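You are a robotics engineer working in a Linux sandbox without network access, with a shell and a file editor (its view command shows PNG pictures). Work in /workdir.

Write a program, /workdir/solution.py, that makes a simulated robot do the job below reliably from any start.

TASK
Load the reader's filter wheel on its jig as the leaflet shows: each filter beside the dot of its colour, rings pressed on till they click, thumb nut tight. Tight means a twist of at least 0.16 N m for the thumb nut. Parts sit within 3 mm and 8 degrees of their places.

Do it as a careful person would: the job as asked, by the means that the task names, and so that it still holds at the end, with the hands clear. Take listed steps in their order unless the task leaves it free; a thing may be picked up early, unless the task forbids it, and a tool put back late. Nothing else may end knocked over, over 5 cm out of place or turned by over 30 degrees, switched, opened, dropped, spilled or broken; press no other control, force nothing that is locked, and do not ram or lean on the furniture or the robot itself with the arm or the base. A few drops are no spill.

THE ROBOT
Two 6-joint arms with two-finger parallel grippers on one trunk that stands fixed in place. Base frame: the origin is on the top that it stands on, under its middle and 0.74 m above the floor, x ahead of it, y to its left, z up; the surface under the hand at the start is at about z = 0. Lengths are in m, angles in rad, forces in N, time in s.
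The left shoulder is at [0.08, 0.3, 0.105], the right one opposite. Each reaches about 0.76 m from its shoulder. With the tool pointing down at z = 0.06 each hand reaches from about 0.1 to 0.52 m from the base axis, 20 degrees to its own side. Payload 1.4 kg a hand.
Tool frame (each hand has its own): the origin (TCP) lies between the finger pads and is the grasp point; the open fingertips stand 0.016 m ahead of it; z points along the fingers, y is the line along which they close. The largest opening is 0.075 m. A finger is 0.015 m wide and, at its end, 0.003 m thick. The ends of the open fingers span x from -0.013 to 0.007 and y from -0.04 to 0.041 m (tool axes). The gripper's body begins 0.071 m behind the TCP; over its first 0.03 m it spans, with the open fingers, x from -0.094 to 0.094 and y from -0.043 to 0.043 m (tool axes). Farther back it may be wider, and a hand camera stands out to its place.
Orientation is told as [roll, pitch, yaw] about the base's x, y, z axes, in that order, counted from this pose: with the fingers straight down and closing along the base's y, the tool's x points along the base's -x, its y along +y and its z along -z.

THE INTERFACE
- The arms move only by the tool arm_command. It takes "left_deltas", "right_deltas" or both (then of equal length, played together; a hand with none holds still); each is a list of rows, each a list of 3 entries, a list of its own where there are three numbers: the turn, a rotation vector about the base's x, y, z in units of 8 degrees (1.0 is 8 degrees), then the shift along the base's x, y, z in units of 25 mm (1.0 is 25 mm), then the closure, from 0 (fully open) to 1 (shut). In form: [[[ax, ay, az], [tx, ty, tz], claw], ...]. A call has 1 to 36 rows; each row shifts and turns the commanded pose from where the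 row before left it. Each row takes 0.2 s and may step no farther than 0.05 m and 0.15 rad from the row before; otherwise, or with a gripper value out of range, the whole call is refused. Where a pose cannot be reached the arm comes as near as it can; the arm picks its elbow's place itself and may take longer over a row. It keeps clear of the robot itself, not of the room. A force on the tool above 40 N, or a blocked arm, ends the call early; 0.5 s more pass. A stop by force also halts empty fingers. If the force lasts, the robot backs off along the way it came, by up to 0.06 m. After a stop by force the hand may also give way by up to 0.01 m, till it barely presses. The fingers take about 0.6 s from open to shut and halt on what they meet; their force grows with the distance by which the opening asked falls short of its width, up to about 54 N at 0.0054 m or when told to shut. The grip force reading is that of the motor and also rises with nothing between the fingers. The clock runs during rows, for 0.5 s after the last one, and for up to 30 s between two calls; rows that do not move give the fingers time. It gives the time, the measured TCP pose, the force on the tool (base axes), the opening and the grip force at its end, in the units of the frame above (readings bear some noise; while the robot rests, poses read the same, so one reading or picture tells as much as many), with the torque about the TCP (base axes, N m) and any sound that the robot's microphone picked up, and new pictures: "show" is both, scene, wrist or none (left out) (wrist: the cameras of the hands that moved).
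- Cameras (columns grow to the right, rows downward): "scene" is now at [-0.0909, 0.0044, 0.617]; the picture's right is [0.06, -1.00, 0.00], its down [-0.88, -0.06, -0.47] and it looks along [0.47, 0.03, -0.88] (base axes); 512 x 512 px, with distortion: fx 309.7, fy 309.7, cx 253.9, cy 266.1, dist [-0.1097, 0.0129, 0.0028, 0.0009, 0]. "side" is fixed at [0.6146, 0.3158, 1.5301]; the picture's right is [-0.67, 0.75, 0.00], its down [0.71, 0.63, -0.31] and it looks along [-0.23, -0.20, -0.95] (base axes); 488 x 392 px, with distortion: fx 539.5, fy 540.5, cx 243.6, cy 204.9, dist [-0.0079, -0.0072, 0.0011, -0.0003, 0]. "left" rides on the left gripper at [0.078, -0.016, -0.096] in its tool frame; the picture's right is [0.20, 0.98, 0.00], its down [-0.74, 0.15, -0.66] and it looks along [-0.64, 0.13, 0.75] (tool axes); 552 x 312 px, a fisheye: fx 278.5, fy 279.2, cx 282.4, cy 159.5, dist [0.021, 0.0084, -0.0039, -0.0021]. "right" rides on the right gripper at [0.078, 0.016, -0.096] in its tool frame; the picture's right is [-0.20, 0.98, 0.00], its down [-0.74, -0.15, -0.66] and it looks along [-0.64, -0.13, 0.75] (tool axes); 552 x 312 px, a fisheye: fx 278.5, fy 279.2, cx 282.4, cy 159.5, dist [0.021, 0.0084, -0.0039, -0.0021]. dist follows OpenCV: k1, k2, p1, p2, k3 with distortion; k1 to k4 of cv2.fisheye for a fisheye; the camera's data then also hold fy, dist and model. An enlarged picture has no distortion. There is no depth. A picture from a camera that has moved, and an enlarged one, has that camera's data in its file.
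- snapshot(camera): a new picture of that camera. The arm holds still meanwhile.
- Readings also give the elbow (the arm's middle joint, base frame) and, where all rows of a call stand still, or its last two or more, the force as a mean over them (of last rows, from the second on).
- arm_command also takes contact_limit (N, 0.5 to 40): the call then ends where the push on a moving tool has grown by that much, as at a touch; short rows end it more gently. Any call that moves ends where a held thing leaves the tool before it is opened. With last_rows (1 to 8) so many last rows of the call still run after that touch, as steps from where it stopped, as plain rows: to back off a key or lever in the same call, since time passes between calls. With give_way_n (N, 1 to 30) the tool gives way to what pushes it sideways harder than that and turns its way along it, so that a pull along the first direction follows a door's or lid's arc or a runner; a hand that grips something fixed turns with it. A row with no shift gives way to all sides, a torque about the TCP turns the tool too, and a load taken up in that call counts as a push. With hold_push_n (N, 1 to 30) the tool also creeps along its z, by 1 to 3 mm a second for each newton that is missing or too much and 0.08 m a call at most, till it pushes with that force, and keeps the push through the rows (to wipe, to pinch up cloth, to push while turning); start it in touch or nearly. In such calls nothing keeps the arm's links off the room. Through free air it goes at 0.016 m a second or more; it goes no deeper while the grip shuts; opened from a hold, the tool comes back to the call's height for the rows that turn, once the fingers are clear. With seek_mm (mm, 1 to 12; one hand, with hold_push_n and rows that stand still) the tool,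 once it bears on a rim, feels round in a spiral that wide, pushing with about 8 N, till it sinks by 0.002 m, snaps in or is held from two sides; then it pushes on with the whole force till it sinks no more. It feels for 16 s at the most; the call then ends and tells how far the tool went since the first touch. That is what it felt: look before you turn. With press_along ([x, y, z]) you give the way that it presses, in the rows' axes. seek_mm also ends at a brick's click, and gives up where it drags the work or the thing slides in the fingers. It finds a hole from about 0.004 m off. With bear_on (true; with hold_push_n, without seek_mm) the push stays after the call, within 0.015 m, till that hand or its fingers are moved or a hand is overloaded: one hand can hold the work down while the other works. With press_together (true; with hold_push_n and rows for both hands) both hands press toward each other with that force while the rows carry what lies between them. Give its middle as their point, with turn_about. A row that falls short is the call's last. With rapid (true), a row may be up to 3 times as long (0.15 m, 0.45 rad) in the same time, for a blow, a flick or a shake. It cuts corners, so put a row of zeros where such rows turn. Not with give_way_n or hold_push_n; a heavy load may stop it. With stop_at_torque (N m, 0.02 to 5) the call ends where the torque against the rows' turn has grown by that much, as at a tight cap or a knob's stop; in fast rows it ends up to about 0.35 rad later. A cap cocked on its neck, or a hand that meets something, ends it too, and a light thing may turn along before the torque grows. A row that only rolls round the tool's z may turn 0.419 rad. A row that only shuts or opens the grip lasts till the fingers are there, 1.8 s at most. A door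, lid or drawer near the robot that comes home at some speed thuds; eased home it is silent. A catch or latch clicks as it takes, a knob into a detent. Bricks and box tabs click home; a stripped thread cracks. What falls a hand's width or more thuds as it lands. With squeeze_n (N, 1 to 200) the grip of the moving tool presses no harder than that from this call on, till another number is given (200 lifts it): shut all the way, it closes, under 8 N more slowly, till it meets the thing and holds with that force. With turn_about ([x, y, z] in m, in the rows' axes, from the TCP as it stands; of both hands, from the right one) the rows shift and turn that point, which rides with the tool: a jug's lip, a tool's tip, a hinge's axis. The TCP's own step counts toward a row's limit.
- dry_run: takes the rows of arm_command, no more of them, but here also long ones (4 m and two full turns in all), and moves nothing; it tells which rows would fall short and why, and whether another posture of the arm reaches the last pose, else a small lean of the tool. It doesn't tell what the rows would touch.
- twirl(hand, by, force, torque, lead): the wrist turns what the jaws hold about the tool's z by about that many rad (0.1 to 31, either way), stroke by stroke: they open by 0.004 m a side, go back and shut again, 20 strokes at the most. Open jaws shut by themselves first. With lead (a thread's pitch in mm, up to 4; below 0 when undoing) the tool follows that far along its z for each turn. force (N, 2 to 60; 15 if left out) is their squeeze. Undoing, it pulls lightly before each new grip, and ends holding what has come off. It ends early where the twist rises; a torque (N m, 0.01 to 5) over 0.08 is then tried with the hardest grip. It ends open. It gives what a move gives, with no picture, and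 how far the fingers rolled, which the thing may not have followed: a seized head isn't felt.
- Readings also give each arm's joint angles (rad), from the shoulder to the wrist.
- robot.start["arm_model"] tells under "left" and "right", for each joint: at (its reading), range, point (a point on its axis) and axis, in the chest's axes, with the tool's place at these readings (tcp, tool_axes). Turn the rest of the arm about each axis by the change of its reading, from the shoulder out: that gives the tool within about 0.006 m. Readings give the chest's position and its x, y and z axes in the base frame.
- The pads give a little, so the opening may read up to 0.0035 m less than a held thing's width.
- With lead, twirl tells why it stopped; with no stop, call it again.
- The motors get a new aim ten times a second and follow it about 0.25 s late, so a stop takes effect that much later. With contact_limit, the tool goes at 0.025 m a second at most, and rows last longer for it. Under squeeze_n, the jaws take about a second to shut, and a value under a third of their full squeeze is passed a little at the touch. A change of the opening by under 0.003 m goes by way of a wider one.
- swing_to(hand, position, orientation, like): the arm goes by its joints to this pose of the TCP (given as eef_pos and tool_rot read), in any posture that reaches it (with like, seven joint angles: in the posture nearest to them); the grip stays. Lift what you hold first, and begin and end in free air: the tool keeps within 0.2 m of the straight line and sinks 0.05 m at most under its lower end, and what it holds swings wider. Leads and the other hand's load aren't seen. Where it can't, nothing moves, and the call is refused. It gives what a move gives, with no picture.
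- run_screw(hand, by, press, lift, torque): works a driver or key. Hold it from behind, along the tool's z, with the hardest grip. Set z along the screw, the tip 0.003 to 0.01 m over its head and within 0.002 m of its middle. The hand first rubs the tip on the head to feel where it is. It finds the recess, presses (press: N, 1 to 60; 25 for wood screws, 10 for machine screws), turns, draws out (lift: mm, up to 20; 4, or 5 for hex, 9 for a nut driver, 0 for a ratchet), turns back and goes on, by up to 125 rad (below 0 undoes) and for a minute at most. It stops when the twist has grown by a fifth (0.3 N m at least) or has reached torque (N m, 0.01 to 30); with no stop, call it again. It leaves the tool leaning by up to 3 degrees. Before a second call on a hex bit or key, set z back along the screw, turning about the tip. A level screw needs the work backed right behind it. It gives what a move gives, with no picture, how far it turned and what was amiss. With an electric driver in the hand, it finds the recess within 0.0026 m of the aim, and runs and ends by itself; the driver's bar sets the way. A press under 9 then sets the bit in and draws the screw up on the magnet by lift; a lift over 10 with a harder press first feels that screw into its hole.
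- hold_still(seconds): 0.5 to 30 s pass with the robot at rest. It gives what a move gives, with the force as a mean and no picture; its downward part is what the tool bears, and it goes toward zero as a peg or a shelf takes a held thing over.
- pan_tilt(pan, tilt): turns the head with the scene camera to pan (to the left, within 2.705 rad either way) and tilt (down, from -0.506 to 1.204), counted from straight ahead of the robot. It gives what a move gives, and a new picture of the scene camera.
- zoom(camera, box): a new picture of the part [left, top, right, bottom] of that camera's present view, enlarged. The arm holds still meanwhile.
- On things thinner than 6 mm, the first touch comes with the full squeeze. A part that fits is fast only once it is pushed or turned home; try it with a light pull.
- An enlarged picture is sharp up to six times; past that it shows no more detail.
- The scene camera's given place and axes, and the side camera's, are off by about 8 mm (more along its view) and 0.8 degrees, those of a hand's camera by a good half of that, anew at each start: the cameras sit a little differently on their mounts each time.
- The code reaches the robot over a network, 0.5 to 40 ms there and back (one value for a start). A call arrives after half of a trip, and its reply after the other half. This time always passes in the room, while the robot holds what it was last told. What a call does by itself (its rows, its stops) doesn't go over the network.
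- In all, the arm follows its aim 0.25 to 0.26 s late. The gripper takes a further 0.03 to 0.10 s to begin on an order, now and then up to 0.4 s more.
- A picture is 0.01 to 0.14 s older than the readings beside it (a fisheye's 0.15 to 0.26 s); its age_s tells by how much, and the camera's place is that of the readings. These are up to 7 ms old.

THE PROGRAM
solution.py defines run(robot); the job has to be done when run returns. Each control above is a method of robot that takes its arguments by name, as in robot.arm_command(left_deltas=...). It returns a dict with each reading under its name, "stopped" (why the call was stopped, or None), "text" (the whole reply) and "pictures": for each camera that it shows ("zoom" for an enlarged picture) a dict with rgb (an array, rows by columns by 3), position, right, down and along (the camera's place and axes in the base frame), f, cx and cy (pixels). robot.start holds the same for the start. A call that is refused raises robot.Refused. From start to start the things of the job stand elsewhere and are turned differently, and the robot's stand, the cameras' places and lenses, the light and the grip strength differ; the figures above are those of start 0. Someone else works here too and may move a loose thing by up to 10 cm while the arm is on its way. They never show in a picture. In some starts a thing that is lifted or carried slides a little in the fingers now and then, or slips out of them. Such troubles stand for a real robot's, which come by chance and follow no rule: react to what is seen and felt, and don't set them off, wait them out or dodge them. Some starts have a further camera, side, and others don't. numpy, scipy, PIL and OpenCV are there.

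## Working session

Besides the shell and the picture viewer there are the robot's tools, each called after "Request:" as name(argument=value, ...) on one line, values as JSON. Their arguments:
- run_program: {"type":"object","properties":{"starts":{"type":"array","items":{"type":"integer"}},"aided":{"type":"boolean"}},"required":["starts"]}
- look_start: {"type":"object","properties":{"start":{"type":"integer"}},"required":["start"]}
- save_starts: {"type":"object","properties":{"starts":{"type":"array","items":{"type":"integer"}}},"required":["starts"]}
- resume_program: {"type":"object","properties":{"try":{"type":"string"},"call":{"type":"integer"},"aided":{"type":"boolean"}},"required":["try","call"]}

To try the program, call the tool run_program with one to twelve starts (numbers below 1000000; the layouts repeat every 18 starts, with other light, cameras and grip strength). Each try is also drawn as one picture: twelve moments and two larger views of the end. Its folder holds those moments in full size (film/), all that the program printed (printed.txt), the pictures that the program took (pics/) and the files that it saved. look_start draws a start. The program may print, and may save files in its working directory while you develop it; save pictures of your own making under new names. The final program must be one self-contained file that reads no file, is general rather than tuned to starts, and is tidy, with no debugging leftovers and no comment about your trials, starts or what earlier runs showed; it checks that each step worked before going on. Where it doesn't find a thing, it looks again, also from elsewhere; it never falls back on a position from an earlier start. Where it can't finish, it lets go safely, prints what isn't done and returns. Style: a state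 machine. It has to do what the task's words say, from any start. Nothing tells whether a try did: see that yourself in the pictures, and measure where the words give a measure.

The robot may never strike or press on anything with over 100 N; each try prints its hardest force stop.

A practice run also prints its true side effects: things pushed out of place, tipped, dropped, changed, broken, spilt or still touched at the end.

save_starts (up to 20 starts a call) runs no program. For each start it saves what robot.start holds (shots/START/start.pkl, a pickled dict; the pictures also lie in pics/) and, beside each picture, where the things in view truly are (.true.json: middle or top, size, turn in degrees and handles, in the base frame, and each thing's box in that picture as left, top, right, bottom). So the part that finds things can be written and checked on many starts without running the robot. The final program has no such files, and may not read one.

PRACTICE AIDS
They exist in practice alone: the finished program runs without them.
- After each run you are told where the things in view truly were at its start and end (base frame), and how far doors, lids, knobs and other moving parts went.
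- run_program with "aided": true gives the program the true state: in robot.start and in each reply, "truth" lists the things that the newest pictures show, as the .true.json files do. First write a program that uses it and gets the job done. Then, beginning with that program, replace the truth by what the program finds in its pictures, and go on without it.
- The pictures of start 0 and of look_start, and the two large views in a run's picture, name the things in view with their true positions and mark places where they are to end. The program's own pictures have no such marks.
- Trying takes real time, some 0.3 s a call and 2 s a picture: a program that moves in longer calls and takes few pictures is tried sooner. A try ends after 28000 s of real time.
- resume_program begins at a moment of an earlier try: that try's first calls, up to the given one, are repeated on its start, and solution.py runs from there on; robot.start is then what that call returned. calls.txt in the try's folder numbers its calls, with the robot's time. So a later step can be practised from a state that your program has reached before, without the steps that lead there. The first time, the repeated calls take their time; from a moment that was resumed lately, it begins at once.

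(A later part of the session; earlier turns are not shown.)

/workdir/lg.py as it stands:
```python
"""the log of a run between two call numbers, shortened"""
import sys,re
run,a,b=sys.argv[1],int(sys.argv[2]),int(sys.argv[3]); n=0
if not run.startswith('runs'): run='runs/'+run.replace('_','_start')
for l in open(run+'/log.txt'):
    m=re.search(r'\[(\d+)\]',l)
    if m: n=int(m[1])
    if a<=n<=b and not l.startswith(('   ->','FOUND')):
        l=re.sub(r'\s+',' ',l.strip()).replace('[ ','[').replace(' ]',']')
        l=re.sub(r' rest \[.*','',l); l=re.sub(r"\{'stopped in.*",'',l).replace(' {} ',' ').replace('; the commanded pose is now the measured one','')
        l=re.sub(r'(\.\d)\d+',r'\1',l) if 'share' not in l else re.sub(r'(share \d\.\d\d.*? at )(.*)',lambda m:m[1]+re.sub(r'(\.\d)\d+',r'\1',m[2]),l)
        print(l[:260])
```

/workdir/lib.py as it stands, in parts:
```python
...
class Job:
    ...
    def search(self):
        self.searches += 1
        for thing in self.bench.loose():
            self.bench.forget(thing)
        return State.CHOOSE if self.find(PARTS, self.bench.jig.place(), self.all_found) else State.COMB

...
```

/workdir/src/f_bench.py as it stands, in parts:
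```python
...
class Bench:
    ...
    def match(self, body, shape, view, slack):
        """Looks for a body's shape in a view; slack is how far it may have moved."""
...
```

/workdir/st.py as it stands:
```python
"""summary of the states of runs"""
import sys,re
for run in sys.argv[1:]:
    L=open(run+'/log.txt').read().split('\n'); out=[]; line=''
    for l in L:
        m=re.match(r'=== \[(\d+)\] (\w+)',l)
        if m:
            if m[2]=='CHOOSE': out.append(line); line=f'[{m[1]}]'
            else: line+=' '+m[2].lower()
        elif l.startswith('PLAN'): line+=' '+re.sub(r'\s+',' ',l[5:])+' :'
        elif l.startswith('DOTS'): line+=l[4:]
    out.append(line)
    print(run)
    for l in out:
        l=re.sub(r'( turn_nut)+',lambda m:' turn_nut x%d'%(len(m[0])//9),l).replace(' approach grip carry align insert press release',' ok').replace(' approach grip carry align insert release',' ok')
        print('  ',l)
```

```bash
cd /workdir && python3 st.py runs/047_start26 runs/047_start34 runs/047_start36 runs/047_start21 | grep -v ": ok$" | cut -c1-220 | head -80; cat build.py; cat dev.py | head -80
```

```text
runs/047_start26
    survey
   [51] read_dots ['red', 'purple', 'blue', 'green', 'yellow', 'orange']
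   [276] cover <- cover [525.65 210.73 0.04] left cost 1.19 tilt 24 pick -10 put -50 cpu 1.0 : approach grip carry recover search
   [319] nut <- nut [484.36 -97.5 -0.01] right cost 1.09 tilt 16 pick 20 put 80 cpu 1.2 : approach grip carry align start_nut turn_nut x13 finish
runs/047_start34
    survey
   [26] wheel <- wheel [166.49 140.77 0.08] left cost 1.06 tilt 16 pick -40 put -10 cpu 1.7 : approach
   [31] wheel <- wheel [204.1 173.62 0.01] left cost 1.07 tilt 16 pick -80 put -50 cpu 1.6 : approach grip carry recover search comb
   [107] read_dots ['red', 'purple', 'blue', 'green', 'yellow', 'orange']
   [364] nut <- nut [453.75 187.07 -0. ] left cost 1.47 tilt 20 pick -20 put 10 cpu 1.3 : approach grip carry align start_nut turn_nut x14 finish
runs/047_start36
    survey
   [26] wheel <- wheel [217.86 224.93 0.1 ] right cost 1.06 tilt 24 pick 70 put 50 cpu 1.4 : approach grip carry recover search
   [79] read_dots ['red', 'purple', 'blue', 'green', 'yellow', 'orange']
   [314] cover <- cover [477.25 350.95 0.03] left cost 0.78 tilt 12 pick 10 put -40 cpu 0.9 : approach grip recover search
   [354] nut <- nut [480.96 153.34 -0.01] left cost 1.28 tilt 24 pick -20 put 20 cpu 1.0 : approach grip carry align start_nut turn_nut x13 finish
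runs/047_start21
    survey
   [50] read_dots ['red', 'purple', 'blue', 'green', 'yellow', 'orange']
   [146] green filter at pocket 4 <- green filter [ 261.4 -382.46 0.03] right cost 2.46 tilt 0 pick 70 put None ('HALT', array([160., -20., 0.]), 70) cpu 5.1 : approach grip set_down
   [184] ring at pocket 1 <- ring [ 409.44 -243.86 -0.01] right cost 0.77 tilt 8 pick 10 put 50 cpu 6.8 : approach recover search
   [324] cover <- cover [395.69 408.49 0.11] left cost 0.85 tilt 16 pick 20 put -40 cpu 1.4 : approach grip recover search
   [361] nut <- nut [481.81 114.65 -0.01] left cost 1.37 tilt 28 pick -20 put 20 cpu 1.5 : approach grip carry align start_nut turn_nut x13 finish
import sys,glob
parts=[open(f).read().strip('\n') for f in sorted(glob.glob('/workdir/src/*.py'))]
src='\n\n\n'.join(parts)+'\n'
open('/workdir/lib.py','w').write(src)
if len(sys.argv)>1 and sys.argv[1]=='final': open('/workdir/solution.py','w').write(src)
import sys
sys.path.insert(0,'/workdir')
from hooks import *
def run(robot):
    job=Job(Rec(robot))
    try: job.run()
    finally: save(job,'job.pkl'); pickle.dump(MEAS,open('meas.pkl','wb'))
```

```bash
cd /workdir && python3 lg.py 047_36 314 330 | cut -c1-260; echo; python3 lg.py 047_21 324 336 | cut -c1-260
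```

```text
[314] match wheel share 0.86 n 70 at [386.9 20.2 15.4] d [-0.0 0.0 0.3] [-0.7 0.7 0.4]
[314] match ring share 0.84 n 167 at [432.7 45.0 23.4] d [0.0 -0.1 -0.] [0.1 -0.5 0.5]
OFFSET [0.1 -0.1 0.2]
=== [314] CHOOSE
PLAN cover <- cover [477.2 350.9 0.0] left cost 0.7 tilt 12 pick 10 put -40 cpu 0.9
=== [314] APPROACH cover
[316] t=668.5 right rows 41 at [-4.9 -665.2 211.] yaw -100 lean 29.9 open 45.1 lag 1.6 0.1 F [0.8 0.7 -2.7] M [0.0, 0.0, -0.0]
[318] t=677.1 left rows 37 at [459.8 346.4 92.6] yaw 10 lean 12.3 open 41.2 lag 0.8 0.4 F [0.5 1.2 0.2] M [0.0, 0.0, -0.0]
[319] match cover share 0.94 n 182 at [476.5 349.3 0.7] d [-0.1 -0.2 -0.2] [-0.6 -1.6 0.7]
[320] t=680.4 left rows 12 at [473.0 349.1 51.2] yaw 10 lean 12.2 open 41.2 lag 1.2 0.3 F [1.4 0.7 -0.1] M [-0.0, 0.0, 0.0]
[321] match cover share 0.97 n 184 at [477.0 350.8 0.2] d [-0.0 -0.0 -0.0] [-0.1 0.1 0.1]
=== [321] GRIP cover
[322] t=682.3 left rows 6 at [474.0 349.8 23.6] yaw 10 lean 12.3 open 41.2 lag 0.9 0.3 F [-0.9 -0.2 0.7] M [-0.0, 0.0, 0.0]
[323] t=683.5 left rows 2 at [473.3 348.7 22.3] yaw 10 lean 12.1 open 26.4 lag 1.0 0.1 F [1.9 -0.3 0.1] M [0.0, 0.0, 0.0]
[324] t=685.5 left rows 6 at [473.0 348.3 49.0] yaw 10 lean 12.0 open 0.0 lag 0.0 0.0 F [2.1 0. 1.] M [0.0, 0.0, 0.0] stopped in row 6 (left hand): the held thing left the tool 
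=== [324] RECOVER cover
[325] t=686.7 left rows 2 at [472.9 348.2 49.2] yaw 10 lean 12.0 open 40.4 lag 0.2 0.0 F [1.9 -0.2 0.8] M [-0.0, 0.0, 0.0]
[326] t=688.5 left rows 6 at [464.3 346.1 89.7] yaw 10 lean 11.9 open 40.4 lag 0.6 0.1 F [1. -0.6 -1.2] M [-0.0, -0.0, -0.0]
=== [326] SEARCH
[327] t=695.3 left rows 31 at [-4.0 664.0 212.2] yaw 100 lean 30.0 open 40.4 lag 2.1 0.2 F [0.6 -1.3 -1.3] M [-0.0, 0.0, 0.0]
[328] match nut share 0.91 n 150 at [481.3 153.4 -0.3] d [-0.0 0.2 -0.] [2.0 0.3 -0.3]

[324] match wheel share 0.79 n 74 at [386.9 19.4 15.2] d [0.2 0.2 -0.3] [-0.5 -0.0 0.3]
[324] match ring share 0.88 n 129 at [432.5 45.3 22.4] d [-0.5 -0.3 -0.] [0.2 -0.4 -0.4]
OFFSET [0. -0.1 -0.1]
=== [324] CHOOSE
PLAN cover <- cover [395.6 408.4 0.1] left cost 0.8 tilt 16 pick 20 put -40 cpu 1.4
=== [324] APPROACH cover
[325] t=692.4 left rows 24 at [372.5 399.7 94.8] yaw 20 lean 16.0 open 40.9 lag 1.5 0.1 F [-0.1 -0.1 1.3] M [0.0, 0.0, -0.0]
[326] match cover share 0.97 n 199 at [396.0 407.4 0.4] d [-0.0 0.0 -0.1] [0.4 -1.0 0.3]
[326] match cover share 0.97 n 199 at [395.7 408.3 0.1] d [0. 0.0 0.0] [0. -0.0 0.0]
[327] t=695.9 left rows 13 at [391.9 406.0 51.9] yaw 20 lean 16.1 open 40.9 lag 1.3 0.2 F [-0.7 -0.7 0.6] M [-0.0, 0.0, -0.0]
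[328] match cover share 0.99 n 190 at [395.7 408.1 0.4] d [-0.0 -0.0 -0.1] [0.0 -0.2 0.2]
=== [328] GRIP cover
[329] t=697.8 left rows 6 at [391.8 405.8 23.7] yaw 20 lean 16.1 open 40.9 lag 1.2 0.2 F [-0.7 0.1 1.7] M [0.0, 0.0, -0.0]
[330] t=698.9 left rows 2 at [392.1 405.5 23.3] yaw 20 lean 16.1 open 25.3 lag 0.3 0.1 F [2.4 0.3 2.6] M [0.0, 0.1, -0.0]
[331] t=700.6 left rows 6 at [392.7 404.6 49.7] yaw 20 lean 16.1 open 0.0 lag 1.7 0.0 F [0.3 0.3 -1.9] M [0.0, -0.0, -0.0]
=== [331] RECOVER cover
[332] t=701.8 left rows 2 at [392.7 404.7 50.2] yaw 20 lean 16.1 open 40.8 lag 0.7 0.1 F [-0.7 1.5 -0.8] M [-0.0, -0.0, -0.0]
[333] t=703.7 left rows 7 at [382.1 399.4 89.6] yaw 20 lean 16.0 open 40.8 lag 1.0 0.1 F [-0.2 1. -0.7] M [0.0, 0.0, -0.0]
=== [333] SEARCH
[334] t=710.2 left rows 29 at [-3.1 664.6 209.0] yaw 100 lean 29.8 open 40.8 lag 1.3 0.2 F [0.6 -1.7 -1.2] M [-0.0, 0.0, 0.0]
[335] match nut share 0.90 n 149 at [482.3 114.8 -0.2] d [0.0 0.1 0.] [1.3 0.6 -0.2]
```

```bash
cd /workdir && python3 lg.py 047_26 276 292 | cut -c1-260; echo; python3 lg.py 047_36 26 44 | cut -c1-260
```

```text
[276] match wheel share 0.82 n 76 at [385.0 -127.9 15.0] d [0.2 0.1 0.1] [-0.4 0.7 0.2]
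[276] match ring share 0.87 n 127 at [431.0 -103.3 22.2] d [-0.1 -0.3 0.] [0.2 -0.1 -0.2]
OFFSET [0.0 -0.0 -0.0]
=== [276] CHOOSE
PLAN cover <- cover [525.6 210.7 0.0] left cost 1.1 tilt 24 pick -10 put -50 cpu 1.0
=== [276] APPROACH cover
[278] t=553.4 right rows 41 at [-4.1 -663.8 209.4] yaw -100 lean 29.8 open 44.6 lag 1.0 0.3 F [0.3 -1.6 1.] M [0.0, 0.0, -0.0]
[280] t=565.9 left rows 56 at [380.8 -123.8 95.4] yaw -50 lean 23.7 open 41.1 lag 1.2 0.3 F [3.2 -2.7 1.1] M [0.0, 0.0, -0.0]
[281] match wheel share 0.77 n 121 at [380.4 -129.7 10.9] d [-0.3 2.1 1.8] [-4.9 -0.9 -3.8]
[282] t=572.1 left rows 24 at [488.9 216.7 93.8] yaw -10 lean 23.8 open 41.1 lag 1.5 0.2 F [1.1 -0.3 1.3] M [0.0, 0.0, -0.0]
[283] match cover share 0.98 n 220 at [525.4 208.0 0.6] d [-0.8 0.0 -1.1] [-0.4 -2.0 0.6]
[283] match cover share 0.98 n 220 at [525.6 209.6 0.0] d [-0.1 -0. -0.2] [0.0 -0.0 0.0]
[284] t=575.7 left rows 13 at [520.3 211.9 52.3] yaw -10 lean 24.1 open 41.1 lag 2.1 0.2 F [-0.1 1.3 0.5] M [0.0, -0.0, -0.0]
[285] match cover share 1.00 n 201 at [526. 209.8 0.1] d [-0.1 0.0 0.5] [0.3 0.1 0.1]
=== [285] GRIP cover
[286] t=577.6 left rows 6 at [520.2 210.3 23.2] yaw -10 lean 24.1 open 41.1 lag 0.7 0.2 F [-0.3 0.4 1.5] M [0.0, 0.0, -0.0]
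[287] t=578.7 left rows 2 at [519.7 209.5 22.8] yaw -10 lean 24.1 open 27.0 lag 0.2 0.1 F [0.1 0.8 1.9] M [-0.0, 0.0, 0.0]
[288] t=580.4 left rows 6 at [519.5 208.0 48.7] yaw -10 lean 23.8 open 27.0 lag 2.1 0.3 F [0.5 0.8 -1.2] M [-0.0, 0.0, 0.0]
[289] match cover share 0.90 n 150 at [525.6 206.9 26.4] d [0.0 -0.0 -0.0] [0.5 -0.0 0.4]
=== [289] CARRY cover
[290] t=583.5 left rows 28 at [465.4 107.5 174.6] yaw -23 lean 24.7 open 0.0 lag 0.0 0.0 F [5.6 -1.2 2.7] M [-0.0, 0.0, 0.0] stopped in row 12 (left hand): the held thing left the tool {'heard': 'thud', 'stopped in row 12 (left hand)': 'the held thing left the
=== [290] RECOVER cover
[291] t=584.8 left rows 2 at [465.7 109.5 175.4] yaw -23 lean 24.7 open 40.6 lag 2.2 0.2 F [2. -0.9 -0.2] M [0.0, 0.0, -0.0]
[292] t=586.8 left rows 7 at [450.7 117.6 217.1] yaw -23 lean 25.0 open 40.6 lag 3.0 0.2 F [2.4 -0.9 1.2] M [0.0, 0.0, -0.0]
=== [292] SEARCH

[26] match wheel share 0.78 n 503 at [217.2 222.9 2.8] d [0.0 -0.1 -0.1] [-1.1 0.7 2.8]
[26] match wheel share 0.82 n 525 at [217.2 222.9 2.8] d [0.0 -0.1 -0.1] [-1.1 0.7 2.8]
=== [26] CHOOSE
PLAN wheel <- wheel [217.8 224.9 0.1] right cost 1.0 tilt 24 pick 70 put 50 cpu 1.4
=== [26] APPROACH wheel
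[28] t=49.9 right rows 48 at [383.3 11.9 101.7] yaw 50 lean 24.0 open 41.0 lag 1.0 0.2 F [0.3 0.1 1.4] M [-0.0, 0.0, 0.0]
[29] match jig share 0.93 n 175 at [385.1 12.2 -5.2] d [-2.2 1.3 0.1] [-3.4 -4.0 -5.2]
[30] t=54.9 right rows 20 at [204.4 191.1 100.5] yaw 70 lean 23.8 open 41.0 lag 0.8 0.3 F [0.7 3.4 0.9] M [-0.0, 0.0, -0.0]
[31] match wheel share 0.78 n 445 at [218.5 223.1 1.0] d [-0.3 0.1 0.1] [1.1 -3.3 0.9]
[32] t=58.9 right rows 13 at [214.7 221.0 58.3] yaw 70 lean 24.0 open 41.0 lag 1.3 0.2 F [-0.5 0.2 -0.6] M [-0.0, -0.0, -0.0]
[33] match wheel share 0.76 n 395 at [217.2 227.7 -0.2] d [-0.1 0.0 0.0] [0.3 -0.0 -0.3]
=== [33] GRIP wheel
[34] t=61.3 right rows 6 at [214.2 220.6 29.4] yaw 70 lean 23.9 open 41.0 lag 2.0 0.3 F [0.9 3.5 0.2] M [-0.0, 0.0, 0.0]
[35] t=62.5 right rows 3 at [215.2 223.3 32.2] yaw 70 lean 24.4 open 41.0 lag 2.0 0.4 F [-1.4 -4.3 -0.4] M [0.0, -0.0, -0.0]
[36] t=63.6 right rows 2 at [213.8 223.0 30.8] yaw 70 lean 24.3 open 27.3 lag 0.5 0.2 F [2.6 7.6 1.5] M [-0.0, 0.1, 0.0]
[37] t=65.4 right rows 6 at [212.7 220.3 56.5] yaw 70 lean 23.4 open 27.0 lag 3.9 0.9 F [-1.7 -4.3 -3.3] M [-0.0, -0.0, -0.0]
[38] match wheel share 0.67 n 324 at [214.2 224.6 26.0] d [0.0 -0.1 0.2] [-0.1 -0.2 0.3]
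=== [38] CARRY wheel
[39] t=68.0 right rows 25 at [224.0 177.3 138.4] yaw 68 lean 23.9 open 0.0 lag 0.0 0.0 F [-1.4 -4.2 -1.6] M [0.0, -0.0, -0.0] stopped in row 7 (right hand): the held thing left the tool 
=== [39] RECOVER wheel
[40] t=69.5 right rows 2 at [223.9 176.4 137.5] yaw 68 lean 23.7 open 40.2 lag 1.3 0.2 F [1.3 2. 0.1] M [-0.0, -0.0, 0.0]
[41] t=71.3 right rows 6 at [215.1 161.5 175.8] yaw 69 lean 25.7 open 40.2 lag 2.5 0.3 F [0.8 2.7 1.3] M [0.0, -0.0, -0.0]
=== [41] SEARCH
[43] t=81.7 right rows 46 at [-4.3 -665.5 210.1] yaw -100 lean 29.7 open 40.2 lag 1.3 0.4 F [-0.9 -2.1 1.6] M [0.0, 0.0, 0.0]
```

```bash
cd /workdir && cat > sl.py <<'EOF'
import re,glob,sys,collections
tot=collections.Counter(); lost=collections.Counter(); op=collections.defaultdict(list)
for d in sorted(glob.glob('runs/0[34]*_start*')):
    try: L=open(d+'/printed.txt').read().split('\n')
    except: continue
    kind=None; state=None
    for i,l in enumerate(L):
        m=re.match(r'=== \[(\d+)\] (\w+) ?(.*)',l)
        if m:
            state=m.group(2); words=m.group(3).split()
            kind=next((w for w in words if w in('wheel','cover','nut','ring','filter')),None)
            if state=='GRIP': tot[kind]+=1; shut=None
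        if state=='GRIP':
            m=re.search(r'rows 2 .* open ([\d.]+)',l)
            if m and shut is None: shut=float(m.group(1)); op[kind].append(shut)
        if 'left the tool' in l:
            lost[kind]+=1; print(d[5:],kind,state,'shut',shut,l[:60])
print(tot,lost)
import numpy as np
for k,v in op.items(): print(k,np.percentile(v,[0,5,25,50,75,100]))
EOF
python3 sl.py; grep -n "COVER = \|WHEEL = \|def cover_shape" -A6 src/b_shapes.py | head -80
```

```text
Counter() Counter()
107:def cover_shape():
108-    shape = Shape().circle(71, 3.3, 120).circle(14, 16.9, 48).circle(4.25, 17, 20).circle(14, 3.3, 48)
109-    return shape.wall(14, 3.3, 17).tube(4.25, 14, 0, 16.9)
110-
111-
112-def nut_shape():
113-    shape = Shape().circle(13.35, 24, 56).circle(14.8, 22.6, 64).circle(14.8, 10.8, 64).circle(10.5, 0.4, 40)
--
201:WHEEL = Kind("wheel", wheel_shape(), ((0.073, 0.0105), (0.014, 0.026)), ((0.006, 0.073),), 0.012, 0.019, 45 * DEG,
202-             mark=(0.064, 0.008, 1, 6))
203-FILTER = Kind("filter", filter_shape(), ((0.0125, 0.017),), ((0.017, 0.01245), (0.017, 0.0091)), 0.0075, 0.00875, 90 * DEG)
204-RING = Kind("ring", ring_shape(), ((0.0195, 0.015),), ((0.015, 0.01945), (0.015, 0.01025)), 0.010, 0.008)
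205:COVER = Kind("cover", cover_shape(), ((0.071, 0.003), (0.014, 0.017)), ((0.002, 0.0705), (0.017, 0.0139)), 0.011, 0.0115, 45 * DEG)
206-NUT = Kind("nut", nut_shape(), ((0.015, 0.024),), ((0.023, 0.0146),), 0.012, 0.0167, margin=0.055)
207-PARTS = (WHEEL, COVER, FILTER, RING, NUT)
208-
209-HUES = {"red": 4, "orange": 26, "yellow": 47, "green": 137, "blue": 216, "purple": 264}
210-BRASS_HUE, TURQUOISE_HUE = 42, 187
```

```bash
cd /workdir && ls runs/047_start21; cat lg.py; cat st.py | head -30
```

```text
calls.pkl
calls.txt
ck109.pkl
ck129.pkl
ck146.pkl
ck162.pkl
ck184.pkl
ck202.pkl
ck223.pkl
ck242.pkl
ck26.pkl
ck263.pkl
ck282.pkl
ck300.pkl
ck324.pkl
ck342.pkl
ck361.pkl
ck50.pkl
ck53.pkl
ck73.pkl
ck90.pkl
clutter.png
film
film.png
job.pkl
log.txt
meas.pkl
ov
pics
printed.txt
solution.py
"""the log of a run between two call numbers, shortened"""
import sys,re
run,a,b=sys.argv[1],int(sys.argv[2]),int(sys.argv[3]); n=0
if not run.startswith('runs'): run='runs/'+run.replace('_','_start')
for l in open(run+'/log.txt'):
    m=re.search(r'\[(\d+)\]',l)
    if m: n=int(m[1])
    if a<=n<=b and not l.startswith(('   ->','FOUND')):
        l=re.sub(r'\s+',' ',l.strip()).replace('[ ','[').replace(' ]',']')
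        l=re.sub(r' rest \[.*','',l); l=re.sub(r"\{'stopped in.*",'',l).replace(' {} ',' ').replace('; the commanded pose is now the measured one','')
        l=re.sub(r'(\.\d)\d+',r'\1',l) if 'share' not in l else re.sub(r'(share \d\.\d\d.*? at )(.*)',lambda m:m[1]+re.sub(r'(\.\d)\d+',r'\1',m[2]),l)
        print(l[:260])
"""summary of the states of runs"""
import sys,re
for run in sys.argv[1:]:
    L=open(run+'/log.txt').read().split('\n'); out=[]; line=''
    for l in L:
        m=re.match(r'=== \[(\d+)\] (\w+)',l)
        if m:
            if m[2]=='CHOOSE': out.append(line); line=f'[{m[1]}]'
            else: line+=' '+m[2].lower()
        elif l.startswith('PLAN'): line+=' '+re.sub(r'\s+',' ',l[5:])+' :'
        elif l.startswith('DOTS'): line+=l[4:]
    out.append(line)
    print(run)
    for l in out:
        l=re.sub(r'( turn_nut)+',lambda m:' turn_nut x%d'%(len(m[0])//9),l).replace(' approach grip carry align insert press release',' ok').replace(' approach grip carry align insert release',' ok')
        print('  ',l)
```

```bash
cd /workdir && sed -i "s#/printed.txt#/log.txt#" sl.py && python3 sl.py; cat runs/047_start21/printed.txt | head
```

```text
030_start10 filter RELEASE shut 23.4 [161] t=322.2 right rows 6 {} at [ 379.19 -104.62   50.88] y
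032_start6 nut CARRY shut 28.8 [326] t=629.5 left rows 32 {} at [389.32 157.24 138.65] yaw 
037_start11 filter RELEASE shut 23.3 [145] t=300.7 left rows 6 {} at [297.39 497.39  55.76] yaw 4
045_start18 cover CARRY shut 26.5 [299] t=648.1 left rows 28 {} at [465.32 238.12 130.6 ] yaw 
046_start29 filter RELEASE shut 23.2 [183] t=356.7 left rows 6 {} at [338.71 518.7   57.02] yaw 4
047_start20 filter RELEASE shut 23.2 [132] t=286.2 right rows 6 {} at [382.51 -34.67  54.64] yaw 
047_start26 filter RELEASE shut 23.4 [146] t=296.4 right rows 6 {} at [ 337.88 -103.66   53.55] y
047_start26 cover CARRY shut 27.0 [290] t=583.5 left rows 28 {} at [465.45 107.58 174.63] yaw 
047_start33 filter RELEASE shut 23.1 [228] t=476.5 right rows 6 {} at [378.21 -29.47  53.37] yaw 
047_start34 wheel CARRY shut 26.7 [42] t=86.0 left rows 28 {} at [377.59  31.87 111.07] yaw -4
047_start36 wheel CARRY shut 27.3 [39] t=68.0 right rows 25 {} at [224.07 177.39 138.48] yaw 6
047_start36 cover GRIP shut 26.4 [324] t=685.5 left rows 6 {} at [473.08 348.32  49.06] yaw 1
Counter({'filter': 275, 'ring': 269, 'wheel': 47, 'cover': 44, 'nut': 42}) Counter({'filter': 6, 'cover': 3, 'wheel': 2, 'nut': 1})
wheel [26.6  26.7  27.   27.2  27.35 27.7 ]
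filter [22.8 23.  23.2 23.3 23.4 24. ]
ring [36.  36.5 37.2 37.6 37.8 38.2]
cover [25.1   25.3   26.275 26.6   26.8   27.2  ]
nut [28.  28.  28.2 28.5 28.7 29. ]
The filter wheel is loaded.
```

```bash
cd /workdir && sed -n 60,210p src/b_shapes.py
```

```text
        points, tangents = [self.points], [self.tangents]
        for radius, heights in self.walls:
            opening = np.arccos(min(radius / np.hypot(eye[0], eye[1]), 1))
            for side in (-1, 1):
                points.append(radius * heading(np.arctan2(eye[1], eye[0]) + side * opening) + heights[:, None] * UP)
                tangents.append(np.tile(UP, (len(heights), 1)))
        points, tangents = np.vstack(points), np.vstack(tangents)
        seen = ~self.hides(points, eye)
        return points[seen], tangents[seen]


POCKET_ANGLES = (30 + 60 * np.arange(6)) * DEG
POCKET_RADIUS = 52 * MM
DOT_RADIUS = 26.5 * MM


def jig_shape():
    shape = Shape().circle(64, 14, 110).triangle(68.8, 79.6, 6.4, 8).wall(4, 40, 62).circle(2.9, 64.2, 12)
    corners = [(80, 90, 7.3), (80, -90, 7.3), (-80, -90, 7.3), (-80, 90, 7.3)]
    for index, (x, y, _) in enumerate(corners):
        shape.line(corners[index], corners[index - 1], 30)
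        shape.circle(1.7, 10.4, 8, at=(68.8 * np.sign(x), 78.4 * np.sign(y)))
    return shape.tube(0, 64, 0, 14).tube(0, 7, 0, 37).tube(0, 4, 0, 63)


def wheel_shape():
    shape = Shape().circle(72.3, 8, 110).circle(72.3, 0, 110).circle(14, 25.6, 32).circle(7.35, 25.6, 16)
    shape.triangle(71.1, 60, 6.1, 8).tube(7.35, 14, 0, 25.6).tube(69, 72.3, 0, 8).tube(7.35, 38, 0, 8)
    for angle in POCKET_ANGLES:
        at = heading(angle)[:2] * POCKET_RADIUS / MM
        shape.circle(5.2, 8, 16, at=heading(angle)[:2] * DOT_RADIUS / MM)
        shape.circle(15.55, 10.85, 24, at).circle(13.8, 10.85, 24, at).circle(9.9, 0.2, 20, at)
        shape.tube(13.8, 27, 0, 8, at).tube(13.8, 15.55, 0, 10.85, at).tube(9.9, 15.55, 0.2, 3, at)
    return shape


def filter_shape():
    shape = Shape().circle(12.4, 16.7, 64).circle(12.5, 0.8, 64).circle(9.5, 17, 48).circle(9.5, 0.5, 48)
    return shape.wall(12.5, 1, 16.6).tube(0, 12.4, 0.8, 16.7)


def ring_shape():
    shape = Shape().circle(19.5, 15, 80).circle(19.5, 0.5, 80).circle(10.5, 15, 56)
    shape.circle(10.5, 12.6, 40).circle(16.35, 1.4, 64).circle(17.5, 0, 48)
    return shape.wall(19.5, 0.5, 15).tube(10.5, 19.5, 12.6, 15).tube(16.35, 19.5, 1.4, 15).tube(17.5, 19.5, 0.3, 15)


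def cover_shape():
    shape = Shape().circle(71, 3.3, 120).circle(14, 16.9, 48).circle(4.25, 17, 20).circle(14, 3.3, 48)
    return shape.wall(14, 3.3, 17).tube(4.25, 14, 0, 16.9)


def nut_shape():
    shape = Shape().circle(13.35, 24, 56).circle(14.8, 22.6, 64).circle(14.8, 10.8, 64).circle(10.5, 0.4, 40)
    shape.circle(4.2, 0.3, 20).wall(14.8, 10.8, 22.6).wall(10.5, 0.4, 10.4)
    return shape.tube(0, 13.35, 22, 24).tube(0, 14.8, 10.8, 22.6).tube(0, 10.5, 0.4, 11)


def fingers_shape(opening):
    """The outline of the two fingers as the hand's camera sees it."""
    shape = Shape()
    edges = [((5.5, 3.1, 14.5), (5.3, 7.2, -8), 16), ((-9.2, 0, 13.3), (-30, 0, -14.4), 20),
             ((5.5, 0.8, 16), (5.5, 2.4, 16), 4), ((3.5, 0, 16), (-2.5, 0, 16), 5)]
    for side in (-1, 1):
        for start, end, count in edges:
            shape.line(*[np.array([x, side * (opening / MM / 2 + y), z]) for x, y, z in (start, end)], count)
    return shape


# A finger's sections from the tip back, in mm: z, lowest x, highest x, thickness.
FINGER_SECTIONS = [(16, -7.5, 5.5, 3), (-12, -28.5, 6, 8.5), (-35, -50, 7, 22), (-56, -88, 8, 35)]


def finger_pieces(opening):
    """The corners of the convex pieces that the fingers are made of, in the tool frame."""
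    return [np.array([(x * MM, side * (opening / 2 + y * MM), z * MM)
                      for z, low, high, thickness in pair for x in (low, high) for y in (0, thickness)])
            for side in (-1, 1) for pair in zip(FINGER_SECTIONS, FINGER_SECTIONS[1:])]


def hand_points(opening, side):
    """Points on the fingers, the gripper's body, the wrist and the camera on its stalk, in the tool frame."""
    sections, points = np.array(FINGER_SECTIONS)[::-1], []
    for z in (16, 11, 5, -3, -12, -22, -33, -44, -56):
        low, high, thickness = (np.interp(z, sections[:, 0], sections[:, column]) for column in (1, 2, 3))
        points += [(x, sign * (opening / MM / 2 + y), z) for x in np.linspace(low, high, int((high - low) / 7) + 2)
                   for y in (0, thickness) for sign in (-1, 1)]
    points += [(x, y, z) for x in np.linspace(-94, 6, 6) for y in np.linspace(-43, 43, 5) for z in (-71, -100)]
    points += [(-44, 0, z) + 34 * heading(angle * DEG) for angle in range(0, 360, 45) for z in (-140, -180)]
    camera = np.array([88, -18 if side == "left" else 18, -108])
    points += [camera + 19 * np.array(way) / norm(way) for way in product((-1, 0, 1), repeat=3) if any(way)]
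    return np.vstack([points, np.linspace((-10, 0, -125), camera, 6)]) * MM


@dataclass(frozen=True, eq=False)
class Kind:
    name: str
    shape: Shape
    bulk: tuple                 # (radius, height) of the upright cylinders that it fills, the widest first
    face: tuple                 # (height, radius) of the circles by which it is spotted
    bite: float = 0.0           # how far down from its top the fingertips reach
    waist: float = 0.0          # the height of the middle of the wall that the fingers take
    most_lean: float = np.pi    # beyond this it looks the same again, or can't be stood up
    mark: tuple = None          # the triangle that gives its direction: x, z, +1 if light or -1 if dark, places it might have
    margin: float = 0.015       # round it in a close view; wider where fine detail would blur its outline

    @property
    def radius(self):
        return self.bulk[0][0]

    @property
    def height(self):
        return self.bulk[-1][1]

    @property
    def width(self):
        """Across the place where the fingers take it."""
        return 2 * self.bulk[-1][0]

    def rims(self, frame):
        """Points on the rims of its bulk."""
        return np.vstack([ring_of_points(frame, radius, z) for radius, height in self.bulk for z in (0, height)])

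    def about(self, point, rotation):
        """Its pose with its waist at the point."""
        return pose(point - rotation[:3, 2] * self.waist, rotation[:3, :3])

    def resting(self, point, rotation):
        """Its pose on the table with its waist above the point."""
        frame = self.about(point, rotation)
        return raised(frame, -self.rims(frame)[:, 2].min())

    def hold(self, frame):
        """The point below its waist to which the fingertips reach."""
        lean = lean_of(frame)
        depth = (self.waist + self.bite - self.height) * abs(np.cos(lean)) + 5 * MM * np.sin(lean)
        return apply(frame, UP * self.waist) - UP * depth


JIG = Kind("jig", jig_shape(), ((0.064, 0.0143), (0.007, 0.037), (0.004, 0.064)), ((0.0143, 0.064),),
           mark=(0.076, 0.008, -1, 2))
WHEEL = Kind("wheel", wheel_shape(), ((0.073, 0.0105), (0.014, 0.026)), ((0.006, 0.073),), 0.012, 0.019, 45 * DEG,
             mark=(0.064, 0.008, 1, 6))
FILTER = Kind("filter", filter_shape(), ((0.0125, 0.017),), ((0.017, 0.01245), (0.017, 0.0091)), 0.0075, 0.00875, 90 * DEG)
RING = Kind("ring", ring_shape(), ((0.0195, 0.015),), ((0.015, 0.01945), (0.015, 0.01025)), 0.010, 0.008)
COVER = Kind("cover", cover_shape(), ((0.071, 0.003), (0.014, 0.017)), ((0.002, 0.0705), (0.017, 0.0139)), 0.011, 0.0115, 45 * DEG)
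NUT = Kind("nut", nut_shape(), ((0.015, 0.024),), ((0.023, 0.0146),), 0.012, 0.0167, margin=0.055)
PARTS = (WHEEL, COVER, FILTER, RING, NUT)

HUES = {"red": 4, "orange": 26, "yellow": 47, "green": 137, "blue": 216, "purple": 264}
BRASS_HUE, TURQUOISE_HUE = 42, 187
```

```bash
cd /workdir && cat > sl2.py <<'EOF'
import re,glob,sys,collections
for d in sorted(glob.glob('runs/0*_start*')):
    try: L=open(d+'/log.txt').read().split('\n')
    except: continue
    kind=None; state=None; shut=None
    for i,l in enumerate(L):
        m=re.match(r'=== \[(\d+)\] (\w+) ?(.*)',l)
        if m:
            state=m.group(2); words=m.group(3).split()
            kind=next((w for w in words if w in('wheel','cover','nut','ring','filter')),None)
        m=re.search(r' open ([\d.]+)',l)
        if m and state in('GRIP','CARRY','ALIGN','INSERT','PRESS','SET_DOWN'):
            o=float(m.group(1))
            if o<5 and shut and shut>5: print(d[5:],kind,state,'before',shut,re.sub(r'\s+',' ',l)[:80])
        if m: shut=float(m.group(1))
EOF
python3 sl2.py
```

```text
026_start0 cover GRIP before 26.5 [332] t=623.3 left rows 6 {} at [474.5 349.58 50.4 ] yaw 10 lean 12.0 open 0.1 F
030_start4 wheel GRIP before 27.1 [36] t=63.5 right rows 6 {} at [202.47 223.97 59.1 ] yaw 60 lean 23.8 open 0.0 F
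032_start6 nut CARRY before 28.8 [326] t=629.5 left rows 32 {} at [389.32 157.24 138.65] yaw -14 lean 21.7 open 0
043_start12 nut GRIP before 28.8 [321] t=727.9 left rows 33 {} at [219.1 177.86 119.78] yaw -27 lean 59.3 open 0.
045_start18 cover CARRY before 26.5 [299] t=648.1 left rows 28 {} at [465.32 238.12 130.6 ] yaw -6 lean 12.5 open 0.
047_start21 cover GRIP before 25.3 [331] t=700.6 left rows 6 {} at [392.7 404.64 49.71] yaw 20 lean 16.1 open 0.0 l
047_start26 cover CARRY before 27.0 [290] t=583.5 left rows 28 {} at [465.45 107.58 174.63] yaw -23 lean 24.7 open 0
047_start34 wheel CARRY before 26.7 [42] t=86.0 left rows 28 {} at [377.59 31.87 111.07] yaw -48 lean 15.6 open 0.1 
047_start36 wheel CARRY before 27.0 [39] t=68.0 right rows 25 {} at [224.07 177.39 138.48] yaw 68 lean 23.9 open 0.0
047_start36 cover GRIP before 26.4 [324] t=685.5 left rows 6 {} at [473.08 348.32 49.06] yaw 10 lean 12.0 open 0.0 
```

```bash
cd /workdir && cat src/a_geom.py src/d_belief.py; sed -n 1,59p src/b_shapes.py; awk 'length>120{print FILENAME":"FNR": "length}' src/*.py | wc -l;  awk 'length>125{print FILENAME":"FNR": "length}' src/*.py
```

```text
from dataclasses import dataclass
from enum import Enum, auto
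from itertools import product

import cv2
import numpy as np
from scipy.spatial.transform import Rotation

MM = 1e-3
DEG = np.pi / 180
UP = np.array([0.0, 0.0, 1.0])
TOOL_DOWN = np.diag([-1.0, 1.0, -1.0])
UPRIGHT = 7 * DEG               # a part that leans by more counts as tumbled


# ---------------------------------------------------------------- poses (4 x 4 matrices)

def rot(vector):
    return cv2.Rodrigues(np.asarray(vector, float).reshape(3, 1))[0]


def rotvec(matrix):
    return Rotation.from_matrix(matrix[:3, :3]).as_rotvec()


def pose(position=(0, 0, 0), rotation=None):
    out = np.eye(4)
    out[:3, 3] = position
    if rotation is not None:
        out[:3, :3] = rotation
    return out


def upright(position, yaw=0.0):
    return pose(position, rot(UP * yaw))


def inv(frame):
    return pose(-frame[:3, :3].T @ frame[:3, 3], frame[:3, :3].T)


def apply(frame, points):
    return np.asarray(points, float) @ frame[:3, :3].T + frame[:3, 3]


def nudged(frame, step):
    """The frame turned by step[:3] about its own origin and shifted by step[3:]."""
    return pose(frame[:3, 3] + step[3:], rot(step[:3]) @ frame[:3, :3])


def difference(frame, origin):
    """The step that nudges origin onto frame."""
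    return np.r_[rotvec(frame[:3, :3] @ origin[:3, :3].T), frame[:3, 3] - origin[:3, 3]]


def yaw_of(frame):
    return np.arctan2(frame[1, 0], frame[0, 0])


def lean_of(frame):
    return np.arccos(np.clip(frame[2, 2], -1, 1))


def wrap(angle):
    return (angle + np.pi) % (2 * np.pi) - np.pi


def heading(angle):
    return np.array([np.cos(angle), np.sin(angle), 0.0])


def norm(vector):
    return float(np.linalg.norm(vector))


def tool_rotation(yaw, tilt):
    """Fingers down and closing level, then leaning by tilt so that they point along yaw."""
    return rot(UP * yaw) @ rot([0, -tilt, 0]) @ TOOL_DOWN


def skew(vector):
    x, y, z = vector
    return np.array([[0, -z, y], [z, 0, -x], [-y, x, 0]])


def carried(lever):
    """Maps a step (turn, shift) about one point to the same step about a point lever away."""
    out = np.eye(6)
    out[3:, :3] = -skew(lever)
    return out


def turned(rotation):
    """Maps a step (turn, shift) from a frame's own axes to the axes that it is given in."""
    return np.kron(np.eye(2), rotation[:3, :3])


def spread(turn_deg, shift_mm):
    """Standard deviations of a step (turn, shift)."""
    return np.r_[np.broadcast_to(turn_deg, 3) * DEG, np.broadcast_to(shift_mm, 3) * MM]


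def raised(frame, height):
    return pose(frame[:3, 3] + UP * height, frame[:3, :3])


def backed(tool, height):
    """The tool drawn back along its fingers till it has risen by height."""
    return tool @ pose(UP * height / min(tool[2, 2], -0.7))


def ring_of_points(frame, radius, height):
    angles = np.arange(24) * 15 * DEG
    return apply(frame, np.c_[radius * np.cos(angles), radius * np.sin(angles), np.full(24, height)])


def spread_over(frames, points):
    return np.einsum("nij,kj->nki", frames[:, :3, :3], points) + frames[:, None, :3, 3]
# ---------------------------------------------------------------- the estimate of where everything is

class Belief:
    """One Gaussian over the errors of the arms, the cameras and the things (a Kalman filter)."""

    def __init__(self):
        self.mean, self.cov = np.zeros(0), np.zeros((0, 0))

    def add(self, sigma):
        block = slice(len(self.mean), len(self.mean) + len(sigma))
        self.mean, self.cov = np.pad(self.mean, (0, len(sigma))), np.pad(self.cov, (0, len(sigma)))
        self.fade(block, 0, sigma)
        return block

    def fade(self, block, kept, sigma):
        """Keeps only the share kept of what is known of the block; the rest is as unsure as sigma."""
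        self.mean[block] *= kept
        self.cov[block] *= kept
        self.cov[:, block] *= kept
        self.widen(block, sigma * np.sqrt(1 - kept ** 2))

    def widen(self, block, sigma):
        self.cov[block, block] += np.diag(sigma ** 2)

    def surprise(self, effect, miss, noise):
        return miss @ np.linalg.solve(effect @ self.cov @ effect.T + noise, miss)

    def update(self, effect, miss, noise):
        shared = effect @ self.cov
        gain = np.linalg.solve(shared @ effect.T + noise, shared).T
        self.mean += gain @ miss
        self.cov -= gain @ shared
        self.cov = (self.cov + self.cov.T) / 2


class Body:
    """Something with an uncertain pose on its parent: a camera, a part, the jig."""

    def __init__(self, belief, parent, anchor, sigma):
        self.belief, self.parent, self.anchor = belief, parent, anchor
        self.block = belief.add(sigma)

    def attach(self, parent, anchor, sigma):
        self.parent, self.anchor = parent, anchor
        self.belief.fade(self.block, 0, sigma)

    def local(self):
        return nudged(self.anchor, self.belief.mean[self.block])

    def base(self):
        return np.eye(4) if self.parent is None else self.parent.pose()

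    def pose(self):
        return self.base() @ self.local()

    def place(self):
        return self.pose()[:3, 3]

    def effect(self, point):
        """How the belief's errors move this body, as a step (turn, shift) about point."""
        out = np.zeros((6, len(self.belief.mean))) if self.parent is None else self.parent.effect(point)
        out[:, self.block] = carried(point - self.place()) @ turned(self.base())
        return out


class Thing(Body):
    def __init__(self, belief, kind, colour, anchor, sigma):
        super().__init__(belief, None, anchor, sigma)
        self.kind, self.colour = kind, colour

    @property
    def name(self):
        return f"{self.colour} {self.kind.name}".strip()

    @property
    def astray(self):
        """Whether it is anything but flat on the table."""
        return lean_of(self.pose()) > 2 * DEG or self.place()[2] > 2 * MM

    def waist(self):
        return apply(self.pose(), UP * self.kind.waist)
# ---------------------------------------------------------------- what the things look like

class Shape:
    """Edges to look for and tubes that hide them, in a thing's own frame. Sizes are given in mm."""

    def __init__(self):
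        self.points, self.tangents = np.zeros((0, 3)), np.zeros((0, 3))
        self.walls, self.tubes = [], []

    def _add(self, points, tangents):
        self.points = np.vstack([self.points, points * MM])
        self.tangents = np.vstack([self.tangents, tangents])
        return self

    def circle(self, radius, z, count, at=(0, 0)):
        angle = (np.arange(count) + 0.5) * 2 * np.pi / count
        cos, sin = np.cos(angle), np.sin(angle)
        return self._add(np.c_[at[0] + radius * cos, at[1] + radius * sin, z + 0 * cos], np.c_[-sin, cos, 0 * cos])

    def line(self, start, end, count):
        way = np.subtract(end, start)
        return self._add(start + np.linspace(0.12, 0.88, count)[:, None] * way, np.tile(way / norm(way), (count, 1)))

    def triangle(self, tip, base, half_width, z):
        corners = [(tip, 0, z), (base, half_width, z), (base, -half_width, z)]
        for index in range(3):
            self.line(corners[index], corners[index - 1], 7)
        return self

    def wall(self, radius, low, high):
        """A round wall about the axis, of which the two side lines are seen."""
        self.walls.append((radius * MM, np.linspace(low, high, 10)[1:-1] * MM))
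        return self

    def tube(self, inner, outer, low, high, at=(0, 0)):
        self.tubes.append(np.array([*at, inner, outer, low, high]) * MM)
        return self

    def round_part(self):
        """The same shape with only those edges that look alike however it is turned about its axis."""
        shape, keep = Shape(), np.abs((self.points * self.tangents).sum(axis=1)) < 1e-9
        shape.points, shape.tangents, shape.walls = self.points[keep], self.tangents[keep], self.walls
        shape.tubes = [tube for tube in self.tubes if not tube[:2].any()]
        return shape

    def hides(self, points, eye, margin=-0.2 * MM):
        """Which of the points the tubes, grown by margin, hide from the eye."""
        rays, hidden = eye - points, np.zeros(len(points), bool)
        for x, y, inner, outer, low, high in self.tubes:
            ends = (np.array([[low - margin], [high + margin]]) - points[:, 2]) / rays[:, 2]
            first, last = np.maximum(ends.min(0), 0), np.minimum(ends.max(0), 1)
            start, flat = points[:, :2] - (x, y), rays[:, :2]
            middle = np.clip(-(start * flat).sum(1) / (flat * flat).sum(1), first, last)
            near, one, two = (np.linalg.norm(start + t[:, None] * flat, axis=1) for t in (middle, first, last))
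            hidden |= (last > first) & (near < outer + margin) & (np.maximum(one, two) > inner - margin * (inner > 0))
        return hidden

    def outline(self, eye):
        """The edge points that the eye sees, and the edges' directions there."""
37
src/b_shapes.py:163: 126
src/b_shapes.py:205: 131
src/e_arm.py:192: 132
src/f_bench.py:41: 126
src/f_bench.py:275: 133
src/g_plan.py:23: 128
src/g_plan.py:132: 127
src/g_plan.py:133: 126
src/g_plan.py:153: 139
src/g_plan.py:155: 135
src/g_plan.py:211: 130
src/h_job.py:59: 131
src/h_job.py:123: 127
src/h_job.py:186: 127
src/h_job.py:234: 126
src/h_job.py:256: 129
src/h_job.py:497: 131
src/h_job.py:516: 138
```

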